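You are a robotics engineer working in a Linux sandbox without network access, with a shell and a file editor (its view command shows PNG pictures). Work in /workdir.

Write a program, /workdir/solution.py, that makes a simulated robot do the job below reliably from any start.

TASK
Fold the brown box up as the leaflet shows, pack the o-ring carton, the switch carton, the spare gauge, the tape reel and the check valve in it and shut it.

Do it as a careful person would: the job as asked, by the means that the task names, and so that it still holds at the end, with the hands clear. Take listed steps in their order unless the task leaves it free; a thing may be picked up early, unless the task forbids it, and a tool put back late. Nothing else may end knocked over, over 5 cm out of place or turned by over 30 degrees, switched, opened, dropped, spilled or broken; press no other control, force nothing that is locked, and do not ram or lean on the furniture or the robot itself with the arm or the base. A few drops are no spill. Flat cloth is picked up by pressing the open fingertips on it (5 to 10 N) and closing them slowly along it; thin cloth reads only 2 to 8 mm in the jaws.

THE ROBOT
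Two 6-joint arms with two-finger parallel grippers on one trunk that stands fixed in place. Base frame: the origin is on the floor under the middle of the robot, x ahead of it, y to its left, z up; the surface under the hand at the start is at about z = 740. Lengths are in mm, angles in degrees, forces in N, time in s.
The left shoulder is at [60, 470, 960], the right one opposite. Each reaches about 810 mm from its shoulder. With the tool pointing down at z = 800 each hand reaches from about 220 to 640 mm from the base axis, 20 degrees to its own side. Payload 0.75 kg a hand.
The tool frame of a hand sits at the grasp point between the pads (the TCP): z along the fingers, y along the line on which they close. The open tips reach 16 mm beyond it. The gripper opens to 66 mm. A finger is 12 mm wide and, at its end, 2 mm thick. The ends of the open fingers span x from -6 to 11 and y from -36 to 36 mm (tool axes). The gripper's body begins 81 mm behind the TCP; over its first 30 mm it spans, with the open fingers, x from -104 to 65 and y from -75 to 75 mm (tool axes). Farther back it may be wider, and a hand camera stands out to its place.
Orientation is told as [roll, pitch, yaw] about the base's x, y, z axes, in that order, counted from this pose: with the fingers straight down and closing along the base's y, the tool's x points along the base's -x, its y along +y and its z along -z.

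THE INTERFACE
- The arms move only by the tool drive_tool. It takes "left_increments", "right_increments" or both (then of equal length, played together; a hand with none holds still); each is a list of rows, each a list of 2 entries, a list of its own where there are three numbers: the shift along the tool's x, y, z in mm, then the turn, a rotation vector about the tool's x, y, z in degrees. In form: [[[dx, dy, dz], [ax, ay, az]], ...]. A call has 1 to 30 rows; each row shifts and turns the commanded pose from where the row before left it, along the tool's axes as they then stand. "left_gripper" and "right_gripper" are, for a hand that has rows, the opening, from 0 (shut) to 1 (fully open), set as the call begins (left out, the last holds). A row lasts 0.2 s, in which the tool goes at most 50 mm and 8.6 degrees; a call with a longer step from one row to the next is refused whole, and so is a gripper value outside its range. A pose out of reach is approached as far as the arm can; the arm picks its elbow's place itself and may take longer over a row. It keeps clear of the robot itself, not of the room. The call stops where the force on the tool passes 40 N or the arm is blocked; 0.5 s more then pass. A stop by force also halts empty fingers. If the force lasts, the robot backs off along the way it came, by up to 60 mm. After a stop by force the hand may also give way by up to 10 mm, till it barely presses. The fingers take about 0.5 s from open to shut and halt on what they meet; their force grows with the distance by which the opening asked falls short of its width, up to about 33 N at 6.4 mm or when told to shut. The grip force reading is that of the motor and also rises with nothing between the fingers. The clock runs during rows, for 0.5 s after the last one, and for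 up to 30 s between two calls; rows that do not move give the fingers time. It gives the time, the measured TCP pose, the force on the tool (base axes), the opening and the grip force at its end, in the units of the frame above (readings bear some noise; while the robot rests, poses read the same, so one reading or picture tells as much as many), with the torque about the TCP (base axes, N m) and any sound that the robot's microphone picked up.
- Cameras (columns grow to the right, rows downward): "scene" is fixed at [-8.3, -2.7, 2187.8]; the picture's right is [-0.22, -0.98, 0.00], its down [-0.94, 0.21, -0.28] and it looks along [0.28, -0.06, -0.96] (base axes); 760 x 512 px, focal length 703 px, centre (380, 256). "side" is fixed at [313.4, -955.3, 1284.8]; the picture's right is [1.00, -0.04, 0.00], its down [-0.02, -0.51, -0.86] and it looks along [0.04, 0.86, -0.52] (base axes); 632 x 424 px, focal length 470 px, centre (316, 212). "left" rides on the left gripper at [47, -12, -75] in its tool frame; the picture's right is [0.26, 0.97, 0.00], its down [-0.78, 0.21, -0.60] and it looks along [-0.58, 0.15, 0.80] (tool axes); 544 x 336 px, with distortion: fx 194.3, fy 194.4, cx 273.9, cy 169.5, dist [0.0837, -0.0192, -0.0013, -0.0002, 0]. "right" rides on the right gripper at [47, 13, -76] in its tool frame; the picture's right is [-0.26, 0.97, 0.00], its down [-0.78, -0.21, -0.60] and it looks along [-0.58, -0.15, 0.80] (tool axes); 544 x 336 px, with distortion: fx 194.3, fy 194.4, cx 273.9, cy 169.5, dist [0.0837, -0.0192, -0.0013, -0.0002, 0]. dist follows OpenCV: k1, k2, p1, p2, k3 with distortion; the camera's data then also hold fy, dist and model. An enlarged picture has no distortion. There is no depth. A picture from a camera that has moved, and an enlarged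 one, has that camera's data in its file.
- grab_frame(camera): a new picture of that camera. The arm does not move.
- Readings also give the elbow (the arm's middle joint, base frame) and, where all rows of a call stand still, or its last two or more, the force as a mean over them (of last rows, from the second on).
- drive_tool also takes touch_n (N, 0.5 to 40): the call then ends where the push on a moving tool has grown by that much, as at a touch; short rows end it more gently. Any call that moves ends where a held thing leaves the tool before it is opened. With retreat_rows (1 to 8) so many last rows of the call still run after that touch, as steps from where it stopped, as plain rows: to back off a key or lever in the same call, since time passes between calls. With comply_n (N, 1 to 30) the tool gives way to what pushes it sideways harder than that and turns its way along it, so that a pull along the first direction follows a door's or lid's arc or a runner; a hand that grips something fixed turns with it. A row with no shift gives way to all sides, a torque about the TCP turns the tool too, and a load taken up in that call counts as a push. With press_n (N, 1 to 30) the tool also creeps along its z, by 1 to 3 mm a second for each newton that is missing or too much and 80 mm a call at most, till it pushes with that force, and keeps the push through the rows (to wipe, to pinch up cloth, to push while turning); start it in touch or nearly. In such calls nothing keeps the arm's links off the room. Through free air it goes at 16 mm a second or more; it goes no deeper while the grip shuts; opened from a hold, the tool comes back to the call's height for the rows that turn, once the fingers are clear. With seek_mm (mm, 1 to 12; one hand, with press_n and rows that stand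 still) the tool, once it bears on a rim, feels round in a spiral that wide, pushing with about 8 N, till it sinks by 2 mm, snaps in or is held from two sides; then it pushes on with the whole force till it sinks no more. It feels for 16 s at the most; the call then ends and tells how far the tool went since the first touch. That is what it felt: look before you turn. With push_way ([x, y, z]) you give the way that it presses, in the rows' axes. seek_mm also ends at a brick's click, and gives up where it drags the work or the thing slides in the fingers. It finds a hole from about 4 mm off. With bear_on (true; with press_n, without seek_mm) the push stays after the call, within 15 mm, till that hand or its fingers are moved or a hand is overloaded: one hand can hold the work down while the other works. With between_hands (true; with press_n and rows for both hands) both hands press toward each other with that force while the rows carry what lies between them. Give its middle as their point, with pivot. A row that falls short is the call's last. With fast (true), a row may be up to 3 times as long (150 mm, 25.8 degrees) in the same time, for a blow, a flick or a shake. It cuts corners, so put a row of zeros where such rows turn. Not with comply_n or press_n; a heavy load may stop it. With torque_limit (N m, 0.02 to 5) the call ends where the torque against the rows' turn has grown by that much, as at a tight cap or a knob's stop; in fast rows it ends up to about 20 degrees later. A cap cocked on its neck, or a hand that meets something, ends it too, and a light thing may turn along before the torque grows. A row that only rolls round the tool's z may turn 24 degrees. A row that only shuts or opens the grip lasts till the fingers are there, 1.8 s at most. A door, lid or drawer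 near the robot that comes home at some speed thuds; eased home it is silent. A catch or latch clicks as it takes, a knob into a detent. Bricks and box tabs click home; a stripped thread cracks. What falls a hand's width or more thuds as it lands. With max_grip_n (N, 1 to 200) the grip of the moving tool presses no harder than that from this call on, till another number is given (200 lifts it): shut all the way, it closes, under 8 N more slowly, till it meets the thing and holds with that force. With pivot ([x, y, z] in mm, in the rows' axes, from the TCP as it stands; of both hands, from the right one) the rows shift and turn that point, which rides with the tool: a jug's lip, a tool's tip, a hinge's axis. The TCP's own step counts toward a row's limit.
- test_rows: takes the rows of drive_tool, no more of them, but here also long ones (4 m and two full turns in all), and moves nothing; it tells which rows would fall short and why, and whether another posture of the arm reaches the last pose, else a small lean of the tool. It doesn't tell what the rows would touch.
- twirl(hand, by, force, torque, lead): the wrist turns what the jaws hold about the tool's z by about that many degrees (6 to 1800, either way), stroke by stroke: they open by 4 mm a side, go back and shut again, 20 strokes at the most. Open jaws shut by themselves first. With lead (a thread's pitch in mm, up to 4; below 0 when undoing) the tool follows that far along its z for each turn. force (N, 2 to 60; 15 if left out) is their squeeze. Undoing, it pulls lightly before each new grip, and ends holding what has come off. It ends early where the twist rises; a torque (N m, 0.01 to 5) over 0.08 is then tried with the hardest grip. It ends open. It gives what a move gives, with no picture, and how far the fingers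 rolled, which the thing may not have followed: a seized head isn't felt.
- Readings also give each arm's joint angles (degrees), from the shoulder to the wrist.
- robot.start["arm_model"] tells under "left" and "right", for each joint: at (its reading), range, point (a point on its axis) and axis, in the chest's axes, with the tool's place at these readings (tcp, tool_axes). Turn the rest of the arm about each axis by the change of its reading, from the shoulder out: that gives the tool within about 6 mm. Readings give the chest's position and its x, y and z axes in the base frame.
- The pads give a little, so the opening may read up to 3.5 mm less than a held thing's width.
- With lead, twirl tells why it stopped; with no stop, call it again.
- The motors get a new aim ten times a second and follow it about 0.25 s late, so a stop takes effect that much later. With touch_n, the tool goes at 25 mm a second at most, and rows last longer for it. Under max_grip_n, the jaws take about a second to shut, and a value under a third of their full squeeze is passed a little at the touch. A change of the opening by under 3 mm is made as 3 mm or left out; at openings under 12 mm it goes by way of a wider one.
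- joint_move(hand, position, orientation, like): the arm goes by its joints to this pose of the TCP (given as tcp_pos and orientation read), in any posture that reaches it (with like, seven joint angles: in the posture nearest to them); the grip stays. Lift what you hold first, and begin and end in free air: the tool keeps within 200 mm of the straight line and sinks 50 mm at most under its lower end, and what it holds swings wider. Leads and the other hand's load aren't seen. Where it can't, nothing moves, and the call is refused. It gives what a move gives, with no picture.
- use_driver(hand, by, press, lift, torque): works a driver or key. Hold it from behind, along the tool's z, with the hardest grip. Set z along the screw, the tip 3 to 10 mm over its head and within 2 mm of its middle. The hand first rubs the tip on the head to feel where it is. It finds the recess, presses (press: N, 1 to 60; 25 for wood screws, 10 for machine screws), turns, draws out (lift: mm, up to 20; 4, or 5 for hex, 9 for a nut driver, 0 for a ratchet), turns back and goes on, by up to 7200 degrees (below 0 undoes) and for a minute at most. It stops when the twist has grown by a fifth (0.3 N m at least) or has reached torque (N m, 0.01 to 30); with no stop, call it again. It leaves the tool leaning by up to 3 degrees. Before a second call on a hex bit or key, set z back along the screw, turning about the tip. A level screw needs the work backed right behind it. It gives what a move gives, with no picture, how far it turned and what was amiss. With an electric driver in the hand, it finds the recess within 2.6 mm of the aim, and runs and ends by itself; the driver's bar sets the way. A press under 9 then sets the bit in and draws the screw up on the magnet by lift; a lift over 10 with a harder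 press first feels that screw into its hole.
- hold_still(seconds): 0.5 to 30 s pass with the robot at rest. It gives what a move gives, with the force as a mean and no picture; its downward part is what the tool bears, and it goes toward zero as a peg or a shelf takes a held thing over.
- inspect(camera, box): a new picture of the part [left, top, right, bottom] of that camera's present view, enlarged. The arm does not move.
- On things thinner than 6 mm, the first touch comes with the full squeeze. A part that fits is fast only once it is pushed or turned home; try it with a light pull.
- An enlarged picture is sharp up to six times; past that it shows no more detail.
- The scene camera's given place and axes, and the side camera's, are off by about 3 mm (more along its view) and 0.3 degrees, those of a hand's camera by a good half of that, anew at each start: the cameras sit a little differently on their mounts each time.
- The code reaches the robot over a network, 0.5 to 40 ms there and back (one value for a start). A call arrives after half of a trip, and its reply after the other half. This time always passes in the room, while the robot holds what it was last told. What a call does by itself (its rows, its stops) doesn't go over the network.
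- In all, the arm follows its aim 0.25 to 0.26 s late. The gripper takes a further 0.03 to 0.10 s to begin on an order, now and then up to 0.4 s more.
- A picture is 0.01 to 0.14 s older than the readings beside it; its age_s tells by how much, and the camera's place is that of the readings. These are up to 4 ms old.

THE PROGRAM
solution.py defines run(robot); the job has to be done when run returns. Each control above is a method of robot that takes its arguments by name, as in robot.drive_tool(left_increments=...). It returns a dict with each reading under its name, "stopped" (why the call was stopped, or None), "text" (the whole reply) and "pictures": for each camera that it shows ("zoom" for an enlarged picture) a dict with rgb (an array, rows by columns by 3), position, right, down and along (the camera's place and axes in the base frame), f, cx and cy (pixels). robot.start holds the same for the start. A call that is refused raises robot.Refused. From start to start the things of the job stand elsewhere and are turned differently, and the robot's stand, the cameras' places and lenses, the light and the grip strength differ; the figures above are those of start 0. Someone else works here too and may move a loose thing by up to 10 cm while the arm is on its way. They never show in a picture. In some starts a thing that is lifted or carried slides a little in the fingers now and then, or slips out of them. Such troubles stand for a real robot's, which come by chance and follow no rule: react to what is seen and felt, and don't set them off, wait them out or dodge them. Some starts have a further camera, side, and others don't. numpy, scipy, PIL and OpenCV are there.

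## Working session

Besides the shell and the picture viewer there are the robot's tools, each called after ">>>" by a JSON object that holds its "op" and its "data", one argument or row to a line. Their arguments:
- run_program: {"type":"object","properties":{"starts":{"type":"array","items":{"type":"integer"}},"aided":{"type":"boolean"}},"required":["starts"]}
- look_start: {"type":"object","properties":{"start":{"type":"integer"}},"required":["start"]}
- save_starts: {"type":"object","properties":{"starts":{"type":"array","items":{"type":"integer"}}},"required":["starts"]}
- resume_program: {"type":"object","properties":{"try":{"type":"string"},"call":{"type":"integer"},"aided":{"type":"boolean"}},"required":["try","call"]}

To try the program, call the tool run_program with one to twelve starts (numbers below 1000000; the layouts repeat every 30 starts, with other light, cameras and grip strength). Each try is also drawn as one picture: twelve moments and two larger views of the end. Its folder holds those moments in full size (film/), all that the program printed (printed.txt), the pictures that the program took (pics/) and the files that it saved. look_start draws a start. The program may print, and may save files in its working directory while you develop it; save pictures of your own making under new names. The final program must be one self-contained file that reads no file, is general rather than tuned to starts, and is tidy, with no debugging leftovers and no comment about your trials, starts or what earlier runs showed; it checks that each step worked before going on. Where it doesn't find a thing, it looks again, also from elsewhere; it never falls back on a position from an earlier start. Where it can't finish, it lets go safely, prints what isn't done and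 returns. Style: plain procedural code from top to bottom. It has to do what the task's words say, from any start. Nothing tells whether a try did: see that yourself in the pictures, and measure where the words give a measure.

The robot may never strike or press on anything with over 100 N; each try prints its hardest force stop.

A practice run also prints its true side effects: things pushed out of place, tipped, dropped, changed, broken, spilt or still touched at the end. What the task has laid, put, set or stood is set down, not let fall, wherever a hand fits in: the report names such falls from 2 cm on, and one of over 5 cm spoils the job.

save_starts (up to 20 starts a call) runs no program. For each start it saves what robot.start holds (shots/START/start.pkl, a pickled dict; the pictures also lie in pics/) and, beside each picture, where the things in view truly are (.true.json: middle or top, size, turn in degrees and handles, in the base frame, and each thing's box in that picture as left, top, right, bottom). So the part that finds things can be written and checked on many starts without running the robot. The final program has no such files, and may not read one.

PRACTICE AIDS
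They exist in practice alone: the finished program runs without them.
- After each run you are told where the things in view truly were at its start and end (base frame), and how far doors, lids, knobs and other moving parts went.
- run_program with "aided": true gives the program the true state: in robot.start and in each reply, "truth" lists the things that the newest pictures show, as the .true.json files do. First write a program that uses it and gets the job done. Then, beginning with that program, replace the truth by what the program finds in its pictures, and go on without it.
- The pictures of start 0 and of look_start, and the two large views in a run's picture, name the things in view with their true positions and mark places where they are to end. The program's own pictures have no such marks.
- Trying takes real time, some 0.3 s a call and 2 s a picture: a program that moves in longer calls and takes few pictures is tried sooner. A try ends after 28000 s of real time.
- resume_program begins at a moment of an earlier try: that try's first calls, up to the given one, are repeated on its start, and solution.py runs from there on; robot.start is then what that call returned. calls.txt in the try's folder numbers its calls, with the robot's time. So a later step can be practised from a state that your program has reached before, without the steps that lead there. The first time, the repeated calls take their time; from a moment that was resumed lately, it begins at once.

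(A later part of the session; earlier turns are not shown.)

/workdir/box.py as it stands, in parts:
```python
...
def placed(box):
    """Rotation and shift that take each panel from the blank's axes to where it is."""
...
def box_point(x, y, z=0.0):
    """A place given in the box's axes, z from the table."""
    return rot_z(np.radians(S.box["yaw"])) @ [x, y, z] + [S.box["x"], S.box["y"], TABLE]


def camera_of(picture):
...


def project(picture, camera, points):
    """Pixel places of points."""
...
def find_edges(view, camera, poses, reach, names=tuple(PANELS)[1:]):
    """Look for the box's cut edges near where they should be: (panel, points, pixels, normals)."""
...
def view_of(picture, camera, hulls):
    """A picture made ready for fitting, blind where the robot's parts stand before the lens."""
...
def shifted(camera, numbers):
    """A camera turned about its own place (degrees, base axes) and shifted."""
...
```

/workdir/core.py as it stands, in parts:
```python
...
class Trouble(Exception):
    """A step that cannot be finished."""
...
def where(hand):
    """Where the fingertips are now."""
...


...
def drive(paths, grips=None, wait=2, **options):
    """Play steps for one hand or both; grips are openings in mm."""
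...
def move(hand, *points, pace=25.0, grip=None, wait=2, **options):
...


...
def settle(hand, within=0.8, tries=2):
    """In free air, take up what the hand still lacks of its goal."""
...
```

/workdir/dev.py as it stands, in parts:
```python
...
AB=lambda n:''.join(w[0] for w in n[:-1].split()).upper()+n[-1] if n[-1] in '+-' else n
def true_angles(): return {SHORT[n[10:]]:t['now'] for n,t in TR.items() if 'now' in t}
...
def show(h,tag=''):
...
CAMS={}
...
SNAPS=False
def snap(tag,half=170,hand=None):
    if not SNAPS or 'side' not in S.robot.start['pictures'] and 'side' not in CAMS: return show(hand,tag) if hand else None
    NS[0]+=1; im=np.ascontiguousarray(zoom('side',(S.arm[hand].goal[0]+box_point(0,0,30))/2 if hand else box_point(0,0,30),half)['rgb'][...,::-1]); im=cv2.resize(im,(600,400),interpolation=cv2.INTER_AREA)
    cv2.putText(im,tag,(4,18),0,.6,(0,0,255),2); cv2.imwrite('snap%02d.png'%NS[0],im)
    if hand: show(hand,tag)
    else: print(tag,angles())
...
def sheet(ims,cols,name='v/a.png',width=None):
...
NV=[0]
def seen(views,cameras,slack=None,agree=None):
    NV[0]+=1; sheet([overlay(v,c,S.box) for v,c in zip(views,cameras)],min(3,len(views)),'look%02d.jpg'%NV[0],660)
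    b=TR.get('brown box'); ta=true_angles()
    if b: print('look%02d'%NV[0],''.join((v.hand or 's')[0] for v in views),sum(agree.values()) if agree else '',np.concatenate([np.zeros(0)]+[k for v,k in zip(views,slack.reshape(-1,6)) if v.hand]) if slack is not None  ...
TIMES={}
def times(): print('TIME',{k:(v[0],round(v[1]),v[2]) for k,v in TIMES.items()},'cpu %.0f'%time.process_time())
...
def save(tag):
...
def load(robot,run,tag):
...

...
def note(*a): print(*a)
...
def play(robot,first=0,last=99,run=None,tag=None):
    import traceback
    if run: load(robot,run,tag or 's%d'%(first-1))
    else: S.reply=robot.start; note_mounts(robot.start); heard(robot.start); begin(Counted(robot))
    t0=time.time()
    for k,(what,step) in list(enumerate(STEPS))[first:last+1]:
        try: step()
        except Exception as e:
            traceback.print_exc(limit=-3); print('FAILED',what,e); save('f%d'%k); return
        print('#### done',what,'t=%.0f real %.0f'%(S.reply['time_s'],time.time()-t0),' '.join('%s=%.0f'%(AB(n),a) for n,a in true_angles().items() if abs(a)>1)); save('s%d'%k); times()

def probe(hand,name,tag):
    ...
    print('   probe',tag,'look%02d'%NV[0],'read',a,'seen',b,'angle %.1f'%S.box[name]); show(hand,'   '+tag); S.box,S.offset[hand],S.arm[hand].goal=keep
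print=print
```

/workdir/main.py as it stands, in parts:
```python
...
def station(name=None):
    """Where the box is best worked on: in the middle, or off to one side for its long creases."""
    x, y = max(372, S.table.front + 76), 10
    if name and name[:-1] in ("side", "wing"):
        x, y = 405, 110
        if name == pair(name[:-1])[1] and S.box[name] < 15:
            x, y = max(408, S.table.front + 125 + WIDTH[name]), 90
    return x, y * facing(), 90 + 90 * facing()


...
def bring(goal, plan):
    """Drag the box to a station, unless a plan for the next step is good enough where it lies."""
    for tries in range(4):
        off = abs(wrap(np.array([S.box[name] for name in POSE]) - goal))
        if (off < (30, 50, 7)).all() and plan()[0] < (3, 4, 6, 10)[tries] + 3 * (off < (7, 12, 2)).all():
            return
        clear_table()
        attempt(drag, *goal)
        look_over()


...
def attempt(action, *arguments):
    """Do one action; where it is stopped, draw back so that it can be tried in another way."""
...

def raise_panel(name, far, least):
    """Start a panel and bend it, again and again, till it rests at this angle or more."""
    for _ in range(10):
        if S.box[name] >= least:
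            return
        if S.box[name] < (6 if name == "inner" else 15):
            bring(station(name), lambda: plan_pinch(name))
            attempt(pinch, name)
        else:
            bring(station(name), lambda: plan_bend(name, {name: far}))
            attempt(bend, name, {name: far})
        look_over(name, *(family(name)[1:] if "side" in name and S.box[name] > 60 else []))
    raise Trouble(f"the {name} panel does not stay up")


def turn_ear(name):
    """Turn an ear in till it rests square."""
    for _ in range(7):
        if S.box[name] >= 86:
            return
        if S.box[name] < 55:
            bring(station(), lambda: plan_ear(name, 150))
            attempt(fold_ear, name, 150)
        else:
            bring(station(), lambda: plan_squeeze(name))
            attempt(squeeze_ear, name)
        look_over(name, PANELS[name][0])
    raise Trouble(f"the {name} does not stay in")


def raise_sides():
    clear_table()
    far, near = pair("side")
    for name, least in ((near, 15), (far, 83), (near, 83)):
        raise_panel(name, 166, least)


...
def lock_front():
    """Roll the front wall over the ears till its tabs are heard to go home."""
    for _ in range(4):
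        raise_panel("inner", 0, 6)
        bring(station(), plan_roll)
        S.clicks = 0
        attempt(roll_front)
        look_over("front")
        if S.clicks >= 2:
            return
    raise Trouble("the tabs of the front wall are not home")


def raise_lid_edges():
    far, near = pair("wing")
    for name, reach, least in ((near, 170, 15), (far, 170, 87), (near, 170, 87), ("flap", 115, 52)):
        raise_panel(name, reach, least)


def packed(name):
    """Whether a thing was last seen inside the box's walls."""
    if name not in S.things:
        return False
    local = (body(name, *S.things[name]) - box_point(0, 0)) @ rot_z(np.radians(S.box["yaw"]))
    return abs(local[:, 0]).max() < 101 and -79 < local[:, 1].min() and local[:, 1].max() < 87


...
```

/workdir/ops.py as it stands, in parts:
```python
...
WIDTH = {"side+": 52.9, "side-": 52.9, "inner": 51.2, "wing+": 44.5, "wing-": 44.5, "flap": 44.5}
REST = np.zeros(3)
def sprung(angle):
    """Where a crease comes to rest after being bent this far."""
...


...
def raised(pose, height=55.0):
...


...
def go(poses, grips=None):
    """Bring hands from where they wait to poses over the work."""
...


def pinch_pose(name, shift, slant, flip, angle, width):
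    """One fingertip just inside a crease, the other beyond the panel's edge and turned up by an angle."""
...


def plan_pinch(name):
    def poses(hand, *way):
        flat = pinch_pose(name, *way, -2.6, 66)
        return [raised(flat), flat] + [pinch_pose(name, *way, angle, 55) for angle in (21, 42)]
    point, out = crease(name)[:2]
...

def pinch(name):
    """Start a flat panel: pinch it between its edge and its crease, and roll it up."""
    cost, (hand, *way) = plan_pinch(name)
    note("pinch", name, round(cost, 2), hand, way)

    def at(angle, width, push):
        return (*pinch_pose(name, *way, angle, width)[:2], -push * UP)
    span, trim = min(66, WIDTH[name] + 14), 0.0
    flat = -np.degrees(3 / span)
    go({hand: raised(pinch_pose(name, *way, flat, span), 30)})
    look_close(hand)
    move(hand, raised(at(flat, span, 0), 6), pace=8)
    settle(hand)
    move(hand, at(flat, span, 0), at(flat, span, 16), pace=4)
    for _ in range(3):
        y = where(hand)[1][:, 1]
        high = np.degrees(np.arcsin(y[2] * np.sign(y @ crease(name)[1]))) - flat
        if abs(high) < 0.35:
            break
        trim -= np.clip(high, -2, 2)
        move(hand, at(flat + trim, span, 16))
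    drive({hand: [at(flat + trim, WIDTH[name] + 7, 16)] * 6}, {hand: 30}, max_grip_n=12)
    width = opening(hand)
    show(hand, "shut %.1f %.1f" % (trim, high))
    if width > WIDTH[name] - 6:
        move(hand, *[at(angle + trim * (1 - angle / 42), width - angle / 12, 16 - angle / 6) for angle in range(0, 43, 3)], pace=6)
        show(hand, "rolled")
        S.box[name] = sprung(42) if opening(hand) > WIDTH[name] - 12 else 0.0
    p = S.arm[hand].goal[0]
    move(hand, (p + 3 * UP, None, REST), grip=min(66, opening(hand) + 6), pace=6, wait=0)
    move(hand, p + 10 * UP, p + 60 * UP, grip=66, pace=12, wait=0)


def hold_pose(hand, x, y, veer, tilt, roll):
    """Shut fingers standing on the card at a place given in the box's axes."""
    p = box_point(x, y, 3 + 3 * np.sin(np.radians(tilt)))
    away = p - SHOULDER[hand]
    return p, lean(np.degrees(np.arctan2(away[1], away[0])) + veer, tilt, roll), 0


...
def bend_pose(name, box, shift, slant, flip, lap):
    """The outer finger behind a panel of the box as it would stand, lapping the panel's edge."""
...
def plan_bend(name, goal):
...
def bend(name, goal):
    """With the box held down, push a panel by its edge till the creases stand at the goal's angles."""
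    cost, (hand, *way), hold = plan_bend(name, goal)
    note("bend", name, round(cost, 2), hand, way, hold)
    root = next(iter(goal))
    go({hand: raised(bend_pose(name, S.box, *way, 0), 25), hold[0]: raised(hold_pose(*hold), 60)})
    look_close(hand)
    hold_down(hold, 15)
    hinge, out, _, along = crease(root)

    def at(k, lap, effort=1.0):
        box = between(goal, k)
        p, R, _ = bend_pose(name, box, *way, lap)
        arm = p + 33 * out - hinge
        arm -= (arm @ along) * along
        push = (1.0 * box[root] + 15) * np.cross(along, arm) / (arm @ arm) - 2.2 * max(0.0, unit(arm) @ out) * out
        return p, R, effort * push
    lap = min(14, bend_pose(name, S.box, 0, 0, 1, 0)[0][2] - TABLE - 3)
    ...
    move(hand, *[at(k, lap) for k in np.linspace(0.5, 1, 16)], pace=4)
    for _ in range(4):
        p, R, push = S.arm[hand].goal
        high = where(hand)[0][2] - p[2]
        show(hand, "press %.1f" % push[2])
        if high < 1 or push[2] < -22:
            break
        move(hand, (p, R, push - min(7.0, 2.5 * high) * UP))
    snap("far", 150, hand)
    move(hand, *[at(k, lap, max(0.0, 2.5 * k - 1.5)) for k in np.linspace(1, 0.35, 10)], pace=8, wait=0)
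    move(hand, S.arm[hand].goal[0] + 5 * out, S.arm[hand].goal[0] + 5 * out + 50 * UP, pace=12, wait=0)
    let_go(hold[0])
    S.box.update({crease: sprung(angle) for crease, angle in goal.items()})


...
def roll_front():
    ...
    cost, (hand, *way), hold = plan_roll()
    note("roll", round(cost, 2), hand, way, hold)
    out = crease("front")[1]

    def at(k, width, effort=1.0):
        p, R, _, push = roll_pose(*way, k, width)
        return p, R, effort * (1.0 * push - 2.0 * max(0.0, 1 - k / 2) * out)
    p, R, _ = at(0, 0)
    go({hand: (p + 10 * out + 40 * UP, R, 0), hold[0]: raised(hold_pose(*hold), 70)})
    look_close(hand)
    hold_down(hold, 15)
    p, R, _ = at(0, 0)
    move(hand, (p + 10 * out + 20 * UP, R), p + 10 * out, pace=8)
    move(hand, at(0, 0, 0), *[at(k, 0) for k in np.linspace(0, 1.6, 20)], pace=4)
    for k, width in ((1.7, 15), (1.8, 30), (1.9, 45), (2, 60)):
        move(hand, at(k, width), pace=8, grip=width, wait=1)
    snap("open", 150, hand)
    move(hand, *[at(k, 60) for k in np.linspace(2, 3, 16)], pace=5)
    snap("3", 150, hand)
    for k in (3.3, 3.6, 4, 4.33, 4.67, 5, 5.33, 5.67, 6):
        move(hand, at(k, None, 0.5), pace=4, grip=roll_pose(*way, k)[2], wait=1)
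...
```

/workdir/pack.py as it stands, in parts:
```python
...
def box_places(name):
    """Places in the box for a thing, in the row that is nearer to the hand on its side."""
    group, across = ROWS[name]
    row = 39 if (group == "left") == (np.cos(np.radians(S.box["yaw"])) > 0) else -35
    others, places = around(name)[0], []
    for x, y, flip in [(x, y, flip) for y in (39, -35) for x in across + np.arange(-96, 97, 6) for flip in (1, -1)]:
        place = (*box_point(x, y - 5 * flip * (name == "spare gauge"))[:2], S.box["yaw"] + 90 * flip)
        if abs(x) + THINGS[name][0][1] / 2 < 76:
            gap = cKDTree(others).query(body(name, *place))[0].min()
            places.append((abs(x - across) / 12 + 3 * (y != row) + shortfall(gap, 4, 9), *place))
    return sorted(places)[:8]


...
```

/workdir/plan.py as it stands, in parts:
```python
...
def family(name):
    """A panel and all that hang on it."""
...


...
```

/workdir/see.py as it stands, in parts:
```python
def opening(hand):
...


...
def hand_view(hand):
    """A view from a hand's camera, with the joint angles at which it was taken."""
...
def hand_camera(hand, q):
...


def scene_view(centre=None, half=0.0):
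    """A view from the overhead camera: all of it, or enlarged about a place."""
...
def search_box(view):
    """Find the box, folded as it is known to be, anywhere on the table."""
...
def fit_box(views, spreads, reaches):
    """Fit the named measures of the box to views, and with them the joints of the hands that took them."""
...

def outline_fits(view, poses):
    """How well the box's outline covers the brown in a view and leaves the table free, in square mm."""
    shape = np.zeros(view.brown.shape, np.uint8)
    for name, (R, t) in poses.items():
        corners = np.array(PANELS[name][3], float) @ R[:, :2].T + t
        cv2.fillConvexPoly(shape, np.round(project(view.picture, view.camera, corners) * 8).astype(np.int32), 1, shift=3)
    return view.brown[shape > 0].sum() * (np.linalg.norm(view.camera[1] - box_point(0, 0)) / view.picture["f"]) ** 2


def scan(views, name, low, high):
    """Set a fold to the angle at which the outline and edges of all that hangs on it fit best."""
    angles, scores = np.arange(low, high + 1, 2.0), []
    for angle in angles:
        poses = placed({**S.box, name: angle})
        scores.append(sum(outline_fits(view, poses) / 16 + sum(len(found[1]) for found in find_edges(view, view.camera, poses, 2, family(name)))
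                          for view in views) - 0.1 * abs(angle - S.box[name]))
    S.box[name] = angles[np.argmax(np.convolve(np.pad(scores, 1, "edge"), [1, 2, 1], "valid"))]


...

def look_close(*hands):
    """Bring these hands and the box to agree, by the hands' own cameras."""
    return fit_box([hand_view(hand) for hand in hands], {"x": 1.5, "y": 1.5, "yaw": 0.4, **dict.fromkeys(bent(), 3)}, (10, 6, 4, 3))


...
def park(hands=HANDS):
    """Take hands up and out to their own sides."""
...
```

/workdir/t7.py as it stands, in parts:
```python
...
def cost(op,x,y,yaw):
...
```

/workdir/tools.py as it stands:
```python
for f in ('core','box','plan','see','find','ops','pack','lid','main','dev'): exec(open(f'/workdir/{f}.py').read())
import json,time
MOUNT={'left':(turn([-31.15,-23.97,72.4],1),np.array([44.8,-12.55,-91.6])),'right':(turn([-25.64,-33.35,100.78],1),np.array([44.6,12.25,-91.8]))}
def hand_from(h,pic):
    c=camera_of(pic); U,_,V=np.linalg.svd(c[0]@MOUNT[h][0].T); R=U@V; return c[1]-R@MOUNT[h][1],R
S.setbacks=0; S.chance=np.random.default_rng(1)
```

View /workdir/v/a.png

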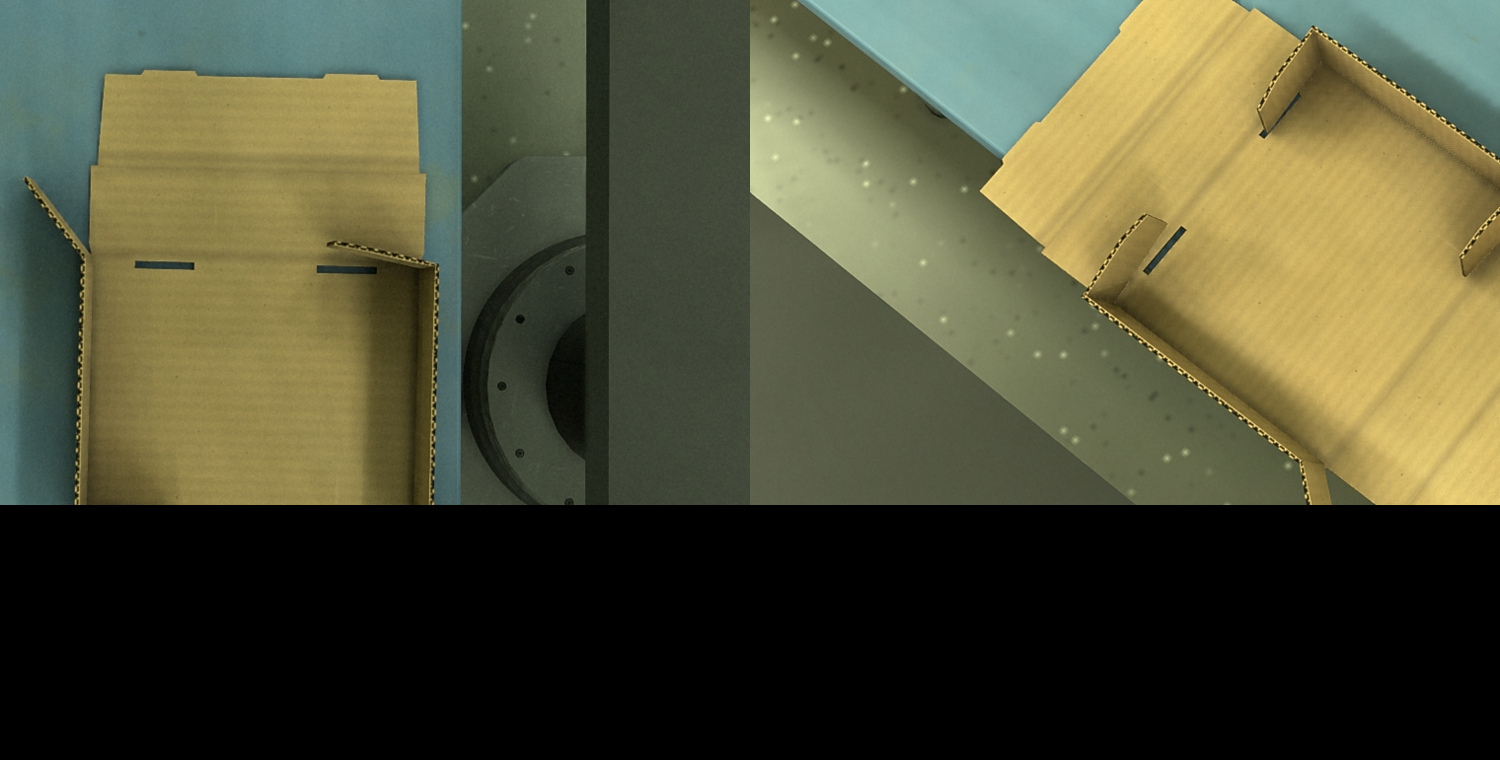

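```bash
cd /workdir && python3 - <<'E'
s=open('see.py').read()
old=s[s.index("def scan(views"):s.index("def look_close")]
new='''def flutes(view, poses, name):
    """How many mm of a panel's outer edge show the corrugation's light and dark pattern where they should."""
    if name[:-1] not in FLUTED:
        return 0.0
    (x, y0, y1), (R, t) = FLUTED[name[:-1]], poses[name]
    grid = np.stack(np.meshgrid(x if name[-1] == "+" else -x, np.arange(y0, y1, 0.5), (-0.8, 0, 0.8)), -1)[:, 0]
    pixels = project(view.picture, view.camera, grid.reshape(-1, 3) @ R.T + t).reshape(-1, 3, 2).astype(np.float32)
    shade = np.log(cv2.remap(view.picture["rgb"][..., 0], pixels, None, cv2.INTER_LINEAR, borderMode=cv2.BORDER_REPLICATE) + 10.0)
    ripple = np.median(abs(shade - cv2.blur(shade, (1, 15))), 0).mean()
    return (y1 - y0) * max(0.0, ripple - 0.03) / 0.1


FLUTED = {"side": (154.4, -80, 80), "front ear": (152.6, -122, -88), "back ear": (152.6, 88, 122), "wing": (141.5, 198, 276)}


def scan(views, name, low, high):
    """Set a fold to the angle at which its outline, edges and corrugation fit best."""
    angles, scores = np.arange(low, high + 1, 2.0), []
    names = [name] if "side" in name and low > 0.1 else family(name)
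    for angle in angles:
        poses = placed({**S.box, name: angle})
        scores.append(sum(outline_fits(view, poses) / 16 + 3 * flutes(view, poses, name)
                          + sum(len(found[1]) for found in find_edges(view, view.camera, poses, 2, names))
                          for view in views) - 0.1 * abs(angle - S.box[name]))
    S.box[name] = angles[np.argmax(np.convolve(np.pad(scores, 1, "edge"), [1, 2, 1], "valid"))]
    return angles, np.array(scores)


def bent():
    return [name for name in list(PANELS)[1:] if S.box[name]]


def look_over(*changed):
    """With the hands out of the way, see from above where the box lies and how these folds stand."""
    park()
    poses = placed(S.box)
    points = np.vstack([GRIDS[name] @ R.T + t for name, (R, t) in poses.items()])
    middle = (points.min(0) + points.max(0)) / 2
    views = [scene_view(middle, np.linalg.norm(points - middle, axis=1).max() + 10)]
    spreads = {"x": 8, "y": 8, "yaw": 3, **{name: 10 if name in changed else 2 for name in bent()}}
    fit_box(views, spreads, (16, 10, 6, 3))
    if changed:
        R, t = placed(S.box)[changed[0]]
        views.append(scene_view(R @ GRIDS[changed[0]].mean(0) + t, 150))
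    for name in changed:
        scan(views, name, -70 if "ear" in name else 0.01, S.box[name] + 40)
    return fit_box(views, spreads, (4, 3, 2))


'''
open('see.py','w').write(s.replace(old,new))
E
cat > t11.py <<'E'
exec(open('/workdir/tools.py').read())
import glob,sys
def pic(run,n):
    f=glob.glob(f'runs/{run}/pics/{n:03d}_*.png')[0]; d=json.load(open(f[:-3]+'json')); d['rgb']=cv2.imread(f)[...,::-1].copy(); return d
def zv(run,n):
    p=pic(run,n); v=view_of(p,shifted(camera_of(p),S.scene_error),[]); v.hand=None; return v
def state(run,tag):
    d,t,c,n=pickle.load(open(f'runs/{run}/state_{tag}.pkl','rb')); vars(S).update(d); TR.clear(); TR.update(t)
def seen(*a): pass
if __name__=='__main__':
  for run,tag,ns in (('059_start4','s1',(324,325)),('059_start4','s2',(493,494)),('059_start4','s2',(424,425)),('059_start15','f2',(580,581)),('057_start11','squeezed',(604,605))):
    state(run,tag); ta=true_angles(); views=[zv(run,n) for n in ns]; print(run,ns)
    for n in ('side+','side-'): S.box[n]=ta[n]
    for n in ['side+','side-']+[n for n in PANELS if 'ear' in n]:
        A=np.arange(40,120,2.) if 'side' in n else np.arange(-70,130,2.); out=[]
        for v in views:
            f=np.array([flutes(v,placed({**S.box,n:a}),n) for a in A]); k=f.argmax(); out.append('%4.0f:%4.0f (2nd %3.0f)'%(A[k],f[k],f[abs(A-A[k])>10].max()))
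        a,sc=scan(views,n,A[0],A[-1]); k=sc.argmax()
        print('  %-11s true %4.0f'%(n,ta.get(n,np.nan)),*out,'scan %.0f margin %.0f'%(S.box[n],sc[k]-sc[abs(a-a[k])>10].max()))
E
python3 t11.py
```

```text
059_start4 (324, 325)
  side+       true   91   90: 284 (2nd   0)   92: 458 (2nd   0) scan 90 margin 1984
  side-       true   93   92: 266 (2nd   0)   92: 447 (2nd   0) scan 92 margin 2218
  front ear+  true  -39  -38:  48 (2nd   0)  -38:  78 (2nd   0) scan -38 margin 369
  front ear-  true  -42  -42:  35 (2nd   0)  -42:  75 (2nd   0) scan -42 margin 348
  back ear+   true  -39  -40:  59 (2nd   1)  -38:  76 (2nd   0) scan -38 margin 390
  back ear-   true  -41  -42:  40 (2nd   0)  -40:  82 (2nd   0) scan -40 margin 364
059_start4 (493, 494)
  side+       true   89   88: 303 (2nd   0)   88: 434 (2nd   0) scan 88 margin 2360
  side-       true   88   88: 146 (2nd   0)   86: 313 (2nd   0) scan 88 margin 1540
  front ear+  true  -39  -40:  56 (2nd   0)  -70:   0 (2nd   0) scan -40 margin 159
  front ear-  true   78   78:  31 (2nd   3)  -70:   0 (2nd   0) scan 78 margin 82
  back ear+   true   95   94:  31 (2nd   0)   94:  70 (2nd   0) scan 94 margin 306
  back ear-   true   95   94:  38 (2nd   0)   94:  93 (2nd   1) scan 94 margin 393
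059_start4 (424, 425)
  side+       true   89   88: 325 (2nd   0)   88: 401 (2nd   0) scan 88 margin 2324
  side-       true   88   86: 155 (2nd   0)   86: 283 (2nd   0) scan 86 margin 1508
  front ear+  true  -39  -38:  52 (2nd   0)  -38:  89 (2nd   3) scan -38 margin 444
  front ear-  true   78   78:  29 (2nd   2)   78:  78 (2nd  10) scan 78 margin 287
  back ear+   true   95   94:  28 (2nd   0)   16:   2 (2nd   0) scan 94 margin 85
  back ear-   true   95  -42:  50 (2nd   0)  -10:   1 (2nd   1) scan -42 margin 147
059_start15 (580, 581)
  side+       true   77   76: 255 (2nd   0)   76: 465 (2nd   0) scan 76 margin 1998
  side-       true   90   90: 167 (2nd   0)   90: 400 (2nd   0) scan 90 margin 1861
  front ear+  true   88   86:  26 (2nd   0)   88:  87 (2nd   0) scan 88 margin 305
  front ear-  true   94   92:  23 (2nd   0)   94:  74 (2nd   0) scan 94 margin 280
  back ear+   true  -42  -44:  53 (2nd   0)  -42:  42 (2nd   0) scan -42 margin 270
  back ear-   true   94   94:  33 (2nd   0)   94:  29 (2nd   3) scan 94 margin 188
057_start11 (604, 605)
  side+       true   89   88: 263 (2nd   0)   88: 313 (2nd   0) scan 88 margin 1964
  side-       true   89   88: 284 (2nd   0)   88: 356 (2nd   0) scan 88 margin 1921
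  front ear+  true   90  118:   1 (2nd   0)   30:   7 (2nd   7) scan 82 margin 32
  front ear-  true   90  -70:   0 (2nd   0)  -70:   0 (2nd   0) scan 84 margin 11
  back ear+   true   96   96:  43 (2nd   0)   96:  67 (2nd   3) scan 96 margin 331
  back ear-   true   96   96:  61 (2nd   0)   96:  99 (2nd   0) scan 96 margin 484
```

```bash
cd /workdir && grep -v "^things\|^gripped\|^over\|^down\|^  seen\|^look.. [lr]" runs/059_start15/printed.txt | cut -c1-165 | sed -n '/pinch/,$p' | grep -v "^look.. s " | sed -n 1,75p
```

```text
pinch side+ 0.07 left [35, 0, 1]
shut -0.4 0.3 l d [-1.3  0.9  1.6] rot [-0.3  0.9  0.7] F [-4.7  4.8 22.5] w 58.8 9.6 |  box [ 464.   81.  741. -174.]
rolled l d [-2.3 -1.7  2. ] rot [ 0.4 -1.9 -2.7] F [-10.4   3.7  21.8] w 51.0 7.8 | S+=44 box [ 467.   78.  741. -175.]
look07 ss 590 [] err [2.1 3.  0.5] 
drag {'x': 405, 'y': np.float64(110.0), 'yaw': np.float64(180.0)} {'left': ('left', 0, -30, 0, 15, -90), 'right': ('right', 0, 190, 0, 15, -90)}
pinch side- 0.88 left [-70, 0, 1]
shut 0.6 -0.1 l d [-0.5  1.8  0.5] rot [-0.5  0.5  0.9] F [ 3.8 -0.5 11. ] w 60.3 10.0 | S+=18 box [ 414.  102.  741. -178.]
rolled l d [-7.1  2.8 -8.7] rot [-2.1  2.1  2.9] F [ 1.3 -1.3  1.5] w 29.1 0.0 |  box [ 417.  100.  741. -178.]
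look12 ss 620 [] err [1.9 1.8 0.2] 
pinch side- 0.87 left [-70, 0, 1]
shut 0.6 -0.3 l d [-0.3  1.2  0.9] rot [-0.8  0.4  0.6] F [ 5.8 -1.7  9.5] w 59.2 9.8 |  box [ 416.  100.  742. -177.]
rolled l d [-8.   3.4 -8.1] rot [-1.8  2.5  2.5] F [ 1.9 -1.4  2.3] w 29.6 0.0 |  box [ 418.   98.  741. -176.]
look15 ss 617 [] err [2.6 2.4 0.7] 
pinch side- 0.8 left [-70, 0, 1]
shut 0.0 -0.1 l d [2.1 0.6 0.8] rot [-1.   0.1  0.9] F [ 5.  -1.4 10.8] w 57.5 9.6 |  box [ 419.   97.  742. -176.]
rolled l d [-8.   1.5 -7.6] rot [-2.3  2.4  2.5] F [ 1.2 -0.5  1.8] w 29.0 0.1 | S-=3 box [ 419.   95.  742. -174.]
look18 ss 611 [] err [2.7 2.  0.5] 
pinch side- 0.69 left [-70, 0, 1]
shut 0.0 -0.2 l d [2.  0.9 1.3] rot [-1.  -0.   0.8] F [ 7.  -2.2  9.5] w 56.8 9.5 | 
rolled l d [-6.9  3.7 -8.1] rot [-2.3  2.3  2.8] F [ 2.  -1.2  2.5] w 28.8 0.0 |  box [ 416.   92.  742. -172.]
look21 ss 599 [] err [2.2 2.6 0.1] 
drag {'x': 405, 'y': np.float64(110.0), 'yaw': np.float64(180.0)} {'left': ('left', 0, -30, 0, 15, -90), 'right': ('right', 0, 190, 0, 15, -90)}
pinch side- 0.66 left [-70, 0, 1]
shut 0.0 0.0 l d [1.5 1.  1.1] rot [-0.8  0.   0.8] F [ 6.7 -2.3  9.1] w 57.6 9.2 |  box [ 406.  107.  742. -177.]
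rolled l d [-3.5  5.6 -0.8] rot [-2.6  1.6  3. ] F [-0.4  1.2 11. ] w 49.3 10.0 | S-=45 box [ 403.  102.  741. -173.]
look26 ss 614 [] err [2.6 2.  0.6] 
drag {'x': 405, 'y': np.float64(110.0), 'yaw': np.float64(180.0)} {'left': ('left', 0, -30, 0, 15, -90), 'right': ('right', 0, 190, 0, 15, -90)}
bend side- 1.0 left [0, -14, 1] ('right', 60, 60, 20, 35, 90)
press -4.4 l d [ 9.  -2.5 11.9] rot [-1.1 -1.2 -0.2] F [ 3.7 -1.4 13.8] w 66.0 0.5 | FE-=-14 S-=142 BE-=-14 box [ 405.  109.  741. -177.]
press -11.4 l d [ 7.6 -2.4  9.8] rot [-0.7 -1.5 -0.8] F [ 3.3 -1.4 17.3] w 66.0 0.4 | FE-=-23 S-=145 BE-=-23
press -18.4 l d [ 5.7 -1.7  6.8] rot [ 0.1 -1.9 -1.7] F [ 5.6 -3.6 21.9] w 66.0 0.2 | FE-=-39 S-=150 BE-=-39
press -25.4 l d [ 2.9 -1.4  1.4] rot [ 0.9 -1.7 -2.5] F [ 8.1 -7.8 19.6] w 66.0 0.1 | FE-=-76 S-=160 BE-=-76
far l d [ 2.9 -1.4  1.4] rot [ 0.9 -1.7 -2.5] F [ 8.1 -7.8 19.6] w 66.0 0.1 | 
look31 ss 500 [] err [1.8 1.9 0.9] 
bend side+ 1.11 right [-35, -21, -1] ('left', -60, -60, -40, 15, 90)
press -4.3 r d [ 1.2 -0.5 10.7] rot [-0.5 -1.1  1.1] F [ -9.8 -14.   19.4] w 66.0 0.2 | FE+=-41 S+=151 BE+=-40 FE-=-38 S-=91 BE-=-38 box [ 407.  109.  741. -176.]
press -11.3 r d [ 3.6 -0.4  5.7] rot [-0.7 -2.2  1.1] F [-1.1  4.4 15.5] w 65.8 0.1 | FE+=-74 S+=160 BE+=-74
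press -18.3 r d [ 3.7 -0.3  5.4] rot [-1.2 -3.2  1.5] F [-1.   6.8 21. ] w 65.7 0.0 | FE+=-78 S+=161 BE+=-78 box [ 407.  108.  741. -176.]
press -25.3 r d [ 3.6 -0.1  5.3] rot [-1.7 -4.3  2. ] F [ 1.5 11.7 28.8] w 65.5 0.0 | FE+=-79 BE+=-79
far r d [ 3.6 -0.1  5.3] rot [-1.7 -4.3  2. ] F [ 1.5 11.7 28.8] w 65.5 0.0 | 
look34 ss 423 [] err [2.5 2.3 0.1] S+=109(93) FE+=-52(-42) BE+=0(-42)
#### done raising the sides t=613 real 942 FE+=-42 S+=93 BE+=-42 FE-=-38 S-=91 BE-=-38
== saved s1 at call 282
drag {'x': 372, 'y': np.float64(10.0), 'yaw': np.float64(180.0)} {'left': ('left', 0, -30, -40, 15, -90), 'right': ('right', 0, 190, 20, 15, 0)}
ear front ear- 0.93 ('left', 0, 0, -1) ('right', 55, 55, 40, 35, 90)
forked l d [0.7 0.6 1.4] rot [-0.1 -0.4  0.1] F [ 3.1 -2.  -1.5] w 6.6 0.0 | FE+=-42 S+=93 BE+=-42 FE-=-18 box [ 371.   19.  741. -177.]
far l d [ 1.1 -0.2  1.2] rot [ 0.1 -0.3 -0.3] F [-4.7  5.1  0.6] w 6.6 0.2 | FE-=146 S-=86
look39 ss 422 [] err [3.4 1.6 1.1] S+=109(93) FE+=-52(-42) BE+=0(-42)
squeeze front ear- 0.49 left [-8, -1] ('right', 55, 55, 40, 15, -90)
145 l d [1.  0.3 0.1] rot [-0.1 -0.1  0.1] F [-2.   2.5  2.1] w 36.7 0.1 | FE-=137 S-=82
178 l d [-0.3  1.4  0.6] rot [ 0.2  0.2 -0.4] F [-5.2  4.7  0.9] w 7.3 20.2 | FE-=172 S-=88
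120 l d [ 0.5 -1.   0.4] rot [ 0.  -0.2  0.1] F [ 4. -5. -1.] w 44.0 0.4 | FE-=117 S-=90
look42 ss 410 [] err [3.1 1.9 0.2] S+=109(93) FE+=-52(-42) BE+=0(-42)
ear back ear- 2.17 ('right', 40, 12, 1) ('left', 55, -55, -40, 35, -90)
forked r d [-0.  -0.4  0.6] rot [-0.   0.1  0.1] F [ 4.4  3.  -1.7] w 5.7 0.3 | FE-=94 BE-=-16 box [ 371.   19.  741. -176.]
far r d [2.  1.2 2.2] rot [ 0.4 -0.4 -0.1] F [-3.9 -3.2  1.3] w 5.8 0.2 | S-=82 BE-=146
look45 ss 381 [] err [3.  1.5 0.2] S+=109(93) FE+=-52(-42) BE+=0(-42)
squeeze back ear- 1.03 right [16, -1] ('left', 55, -55, -40, 15, 90)
145 r d [ 1.4 -2.7  0.4] rot [-0.3 -0.1 -0.2] F [-4.9 -5.   0.1] w 39.3 0.4 | S-=80 BE-=136
178 r d [ 0.3 -0.8  1.1] rot [-0.1 -0.1 -0. ] F [-2.8 -2.9  0.4] w 8.2 9.6 | S-=87 BE-=172 box [ 371.   20.  741. -176.]
120 r d [0.4 0.7 0.2] rot [ 0.  -0.3  0.1] F [ 4.9  5.4 -1. ] w 43.7 0.7 | S-=90 BE-=117
look48 ss 377 [] err [3.2 1.5 0.5] S+=109(93) FE+=-52(-42) BE+=0(-42)
drag {'x': 372, 'y': np.float64(10.0), 'yaw': np.float64(180.0)} {'left': ('left', 0, -30, 0, 15, -90), 'right': ('right', 0, 190, -20, 15, 0)}
ear front ear+ 3.42 ('left', 0, 12, -1) ('right', 0, 55, 20, 45, -90)
forked l d [ 0.   0.4 -0.1] rot [-0.1 -0.2 -0. ] F [ 1.3 -2.6 -1.9] w 6.8 0.3 | FE+=-18 BE-=95 box [ 367.    6.  741. -179.]
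far l d [-0.8 -0.8  0.6] rot [-0.2  0.4  0.3] F [ 1.7 -1.6 -1.4] w 6.8 0.3 | FE+=147 S+=87
look53 ss 352 [] err [3.9 1.4 0.4] S+=0(86) FE+=0(77) BE+=0(-42)
ear front ear+ 1.61 ('left', 0, 12, -1) ('right', 0, 55, 40, 45, 0)
  !! left hand out of reach, approached as far as the arm can: row 5 (row 5: the arm would meet the robot's body; short by 6.0 mm and 0.0 degrees)
fold_ear was stopped: a pose is out of reach
look56 ss 316 [] err [3.  1.8 0.4] S+=0(86) FE+=26(76) BE+=0(-42)
ear front ear+ 1.7 ('left', 0, 12, -1) ('right', 0, 55, 40, 45, -90)
forked l d [1.  0.8 0.6] rot [ 0.1  0.2 -0.3] F [-2.   2.6  0.7] w 5.5 0.1 | FE+=76 box [ 366.    4.  741. -179.]
far l d [ 2.7 -0.8  1.1] rot [-0.3 -0.1  0.4] F [ 2.1 -3.1 -1.1] w 5.4 0.0 | FE+=156 S+=76
look59 ss 354 [] err [3.6 1.8 0.5] S+=2(78) FE+=0(86) BE+=0(-42)
```

```bash
cd /workdir && python3 - <<'E'
s=open('see.py').read()
old=s[s.index("def outline_fits"):s.index("def flutes")]
s=s.replace(old,'''def covered(view, poses):
    """The pixels of a view that the box's outline covers: 1 for each that is brown, -1 for bare table."""
    shape = np.zeros(view.brown.shape, np.uint8)
    for name, (R, t) in poses.items():
        corners = np.array(PANELS[name][3], float) @ R[:, :2].T + t
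        if ((corners - view.camera[1]) @ view.camera[0][:, 2]).min() > 15:
            cv2.fillConvexPoly(shape, np.round(project(view.picture, view.camera, corners) * 8).astype(np.int32), 1, shift=3)
    return view.brown[shape > 0]


''')
old=s[s.index("def scan(views"):s.index("def seen(views")]
s=s.replace(old,'''def scan(views, name, low, high):
    """Set a fold to the angle at which its outline, edges and corrugation fit best."""
    def score(view, poses):
        edges = sum(len(found[1]) for found in find_edges(view, view.camera, poses, 2, family(name)))
        if view.hand:
            return edges
        pixel = np.linalg.norm(view.camera[1] - box_point(0, 0)) / view.picture["f"]
        return edges + covered(view, poses).sum() * pixel**2 / 16 + 3 * flutes(view, poses, name)
    angles = np.arange(low, high + 1, 1.0 if views[0].hand else 2.0)
    scores = [sum(score(view, placed({**S.box, name: angle})) for view in views) - 0.1 * abs(angle - S.box[name]) for angle in angles]
    S.box[name] = angles[np.argmax(np.convolve(np.pad(scores, 1, "edge"), [1, 2, 1], "valid"))]


def overhead(names, least):
    """An enlarged view from above of these panels."""
    poses = placed(S.box)
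    points = np.vstack([GRIDS[name] @ poses[name][0].T + poses[name][1] for name in names])
    middle = (points.min(0) + points.max(0)) / 2
    return scene_view(middle, max(least, np.linalg.norm(points - middle, axis=1).max() + 10))


def look_over(*changed):
    """With the hands out of the way, see from above where the box lies and how these folds stand."""
    park()
    views = [overhead(PANELS, 200)]
    fit_box(views, {"x": 10, "y": 10, "yaw": 4, **dict.fromkeys(changed, 10)}, (24, 16, 10, 6, 3))
    note("   cover %.2f" % covered(views[0], placed(S.box)).mean())
    if covered(views[0], placed(S.box)).mean() < 0.6:
        if not search_box(scene_view()):
            raise Trouble("the box is not to be seen")
        views = [overhead(PANELS, 200)]
        fit_box(views, {"x": 10, "y": 10, "yaw": 4}, (24, 16, 10, 6, 3))
    if changed:
        views.append(overhead(changed, 150))
        for name in changed:
            scan(views, name, -70 if "ear" in name else 0.01, 126 if "ear" in name else S.box[name] + 40)
        fit_box(views, {"x": 2, "y": 2, "yaw": 1, **dict.fromkeys(changed, 0.5)}, (4, 3, 2))


def look_close(*hands, low=None):
    """Bring these hands and the box to agree, by the hands' own cameras; also measure a panel that lies low."""
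    views, spreads = [hand_view(hand) for hand in hands], {"x": 1.5, "y": 1.5, "yaw": 0.4}
    spreads.update({name: 5 if name == low else 1 for name in list(PANELS)[1:] if S.box[name] or name == low})
    fit_box(views, spreads, (10, 6, 4, 3))
    if low:
        views[0].camera = hand_camera(hands[0], views[0].q + S.offset[hands[0]])
        scan(views, low, 0.01, max(40, S.box[low] + 15))
        fit_box(views, {**spreads, low: 1}, (4, 3))


''')
open('see.py','w').write(s)

s=open('ops.py').read()
s=s.replace("for angle in (21, 42)]","for angle in (23, 46)]")
old=s[s.index("def pinch(name)"):s.index("def hold_pose")]
s=s.replace(old,'''def pinch(name):
    """Start a flat panel: pinch it between its edge and its crease, and roll it up."""
    cost, (hand, *way) = plan_pinch(name)
    note("pinch", name, round(cost, 2), hand, way)

    def at(angle, width, push):
        return (*pinch_pose(name, *way, angle, width)[:2], -push * UP)
    span = min(66, WIDTH[name] + 14)
    flat = -np.degrees(3 / span)
    go({hand: raised(pinch_pose(name, *way, flat, span), 30)})
    look_close(hand, low=name)
    if started(name):
        return
    move(hand, raised(at(flat, span, 0), 6), pace=8)
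    settle(hand)
    move(hand, at(flat, span, 0), at(flat, span, 16), at(flat, span - 2, 16), pace=4)
    show(hand, "pressed")
    push = np.clip(36 - S.reply[hand + "_contact_force"][2], 16, 27)
    move(hand, at(flat, span - 3, push), wait=0)
    drive({hand: [at(flat, WIDTH[name] + 7, push)] * 6}, {hand: 30}, max_grip_n=11)
    width = opening(hand)
    show(hand, "shut %.0f" % push)
    if width > WIDTH[name] - 6:
        push = np.clip(push + 20 - S.reply[hand + "_contact_force"][2], 14, 27)
        move(hand, *[at(angle, width - angle / 12, push) for angle in np.linspace(0, 46, 16)], pace=6, max_grip_n=9)
        show(hand, "rolled %.0f" % push)
        if opening(hand) > WIDTH[name] - 12:
            S.box[name] = sprung(46)
    p = S.arm[hand].goal[0]
    move(hand, (p + 3 * UP, None, REST), grip=min(66, opening(hand) + 6), pace=6, wait=0)
    move(hand, p + 10 * UP, p + 60 * UP, grip=66, pace=12, wait=0)


def started(name):
    """Whether a panel stands far enough off the table for a fingertip to get under it."""
    return S.box[name] > (6 if name == "inner" else 13)


''')
s=s.replace('''    go({hand: raised(bend_pose(name, S.box, *way, 0), 25), hold[0]: raised(hold_pose(*hold), 60)})
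    look_close(hand)
''','''    go({hand: raised(bend_pose(name, S.box, *way, 0), 25), hold[0]: raised(hold_pose(*hold), 60)})
    look_close(hand, low=name)
    if not started(name):
        return
''')
s=s.replace('''    for _ in range(4):
        p, R, push = S.arm[hand].goal
        high = where(hand)[0][2] - p[2]
        show(hand, "press %.1f" % push[2])
        if high < 1 or push[2] < -22:
            break
''','''    high = np.inf
    for _ in range(4):
        p, R, push = S.arm[hand].goal
        before, high = high, where(hand)[0][2] - p[2]
        show(hand, "press %.1f" % push[2])
        if high < 1 or push[2] < -22 or before - 0.8 < high < 6:
            break
''')
s=s.replace('''    snap("far", 150, hand)
    move(hand, *[at(k, lap, max(0.0, 2.5''','''    move(hand, *[at(k, lap, max(0.0, 2.5''')
s=s.replace('''    go({hand: (p + 10 * out + 40 * UP, R, 0), hold[0]: raised(hold_pose(*hold), 70)})
    look_close(hand)
''','''    go({hand: (p + 10 * out + 40 * UP, R, 0), hold[0]: raised(hold_pose(*hold), 70)})
    look_close(hand, low="inner")
    if not started("inner"):
        return
''')
open('ops.py','w').write(s)

s=open('main.py').read()
s=s.replace("and S.box[name] < 15:","and not started(name):")
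s=s.replace("(3, 4, 6, 10)[tries]","(4, 5, 7, 10)[tries]")
old=s[s.index("def raise_panel"):s.index("def turn_ear(")]
s=s.replace(old,'''def start_panel(name):
    """Pinch a panel till it stands off the table."""
    for _ in range(8):
        if started(name):
            return
        bring(station(name), lambda: plan_pinch(name))
        attempt(pinch, name)
        look_over()
    raise Trouble(f"the {name} panel does not come off the table")


def raise_panel(name, far, least):
    """Bend a panel so far, again and again, till it rests at the least angle that will do."""
    for _ in range(7):
        if S.box[name] >= least:
            return
        start_panel(name)
        bring(station(name), lambda: plan_bend(name, {name: far}))
        attempt(bend, name, {name: far})
        look_over(*(family(name) if S.box[name] > 45 else []))
    raise Trouble(f"the {name} panel does not stay up")


''')
s=s.replace("look_over(name, PANELS[name][0])","look_over(PANELS[name][0], name)")
s=s.replace('''    for name, least in ((near, 15), (far, 83), (near, 83)):
        raise_panel(name, 166, least)
''','''    start_panel(near)
    for name in (far, near):
        raise_panel(name, 166, 84)
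''')
s=s.replace('''        raise_panel("inner", 0, 6)
''','''        start_panel("inner")
''')
s=s.replace('''    for name, reach, least in ((near, 170, 15), (far, 170, 87), (near, 170, 87), ("flap", 115, 52)):
''','''    start_panel(near)
    for name, reach, least in ((far, 170, 87), (near, 170, 87), ("flap", 115, 52)):
''')
s=s.replace("abs(local[:, 0]).max() < 101 and -79 < local[:, 1].min() and local[:, 1].max() < 87","abs(local[:, 0]).max() < 94 and -73 < local[:, 1].min() and local[:, 1].max() < 86")
s=s.replace('''        look_over("front")
        if S.clicks >= 2:
            return
''','''        look_over("front")
        if S.clicks >= 2:
            return
        raise Trouble("no click")
''')
open('main.py','w').write(s)

s=open('pack.py').read()
s=s.replace('''    row = 39 if (group == "left") == (np.cos(np.radians(S.box["yaw"])) > 0) else -35
''','''    length = 56 if name == "spare gauge" else THINGS[name][0][0]
    rows = (73 - length / 2, length / 2 - 62)
    row = rows[int((group == "left") != (np.cos(np.radians(S.box["yaw"])) > 0))]
''').replace("for y in (39, -35) for x","for y in rows for x").replace("y - 5 * flip * (name","y - 7 * flip * (name")
open('pack.py','w').write(s)

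s=open('dev.py').read()
s=s.replace("print=print\n",'''say=print
def print(*a):
    with open('log.txt','a') as f: say(*a,file=f)
    if str(a[0]).startswith(('FAILED','END')): say(*a)
''')
s=s.replace("traceback.print_exc(limit=-3); print('FAILED',what,e); save('f%d'%k); return","print(traceback.format_exc(limit=-3)); print('FAILED',what,e); save('f%d'%k); snap('fail',220,force=True); return")
s=s.replace("def snap(tag,half=170,hand=None):\n    if not SNAPS or 'side' not in S.robot.start['pictures'] and 'side' not in CAMS:","def snap(tag,half=170,hand=None,force=False):\n    if not (SNAPS or force) or 'side' not in S.robot.start['pictures'] and 'side' not in CAMS:")
s=s.replace("save('s%d'%k); times()","save('s%d'%k)\n    times(); print('END',' '.join('%s=%.0f'%(AB(n),a) for n,a in true_angles().items() if abs(a)>1))")
s=s.replace("NV[0]+=1; sheet(","NV[0]+=1; pickle.dump((S.box,true_angles(),[(v.hand,c) for v,c in zip(views,cameras)],S.robot.n),open('look%02d.pkl'%NV[0],'wb')); sheet(")
s=s.replace(" and n not in ('rim','inner')","")
open('dev.py','w').write(s)
s=open('tools.py').read()
if 'print=say' not in s: s+="print=say\n"
open('tools.py','w').write(s)
E
cat > t12.py <<'E'
exec(open('/workdir/t7.py').read().split("if __name__")[0])
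S.table=SimpleNamespace(front=200)
for op,x,y in (('pinch:side+',408,90),('pinch:side+',478,90),('pinch:side-',405,110),('pinch:side-',425,110),('pinch:wing+',408,90),('pinch:wing+',470,90),('pinch:wing-',405,110),('pinch:wing-',420,110),('pinch:inner',372,10),('pinch:flap',405,110),('pinch:flap',372,10),('bend:flap',372,10),('bend:flap',405,110)): print(op,x,y,'%.1f'%cost(op,x,y,180))
E
python3 t12.py; grep -n "outline_fits\|bent()" *.py | grep -v old
```

```text
pinch:side+ 408 90 0.0
pinch:side+ 478 90 0.2
pinch:side- 405 110 1.1
pinch:side- 425 110 2.1
pinch:wing+ 408 90 0.0
pinch:wing+ 470 90 0.1
pinch:wing- 405 110 1.0
pinch:wing- 420 110 1.8
pinch:inner 372 10 0.1
pinch:flap 405 110 0.0
pinch:flap 372 10 0.0
bend:flap 372 10 1.7
bend:flap 405 110 1.1
```

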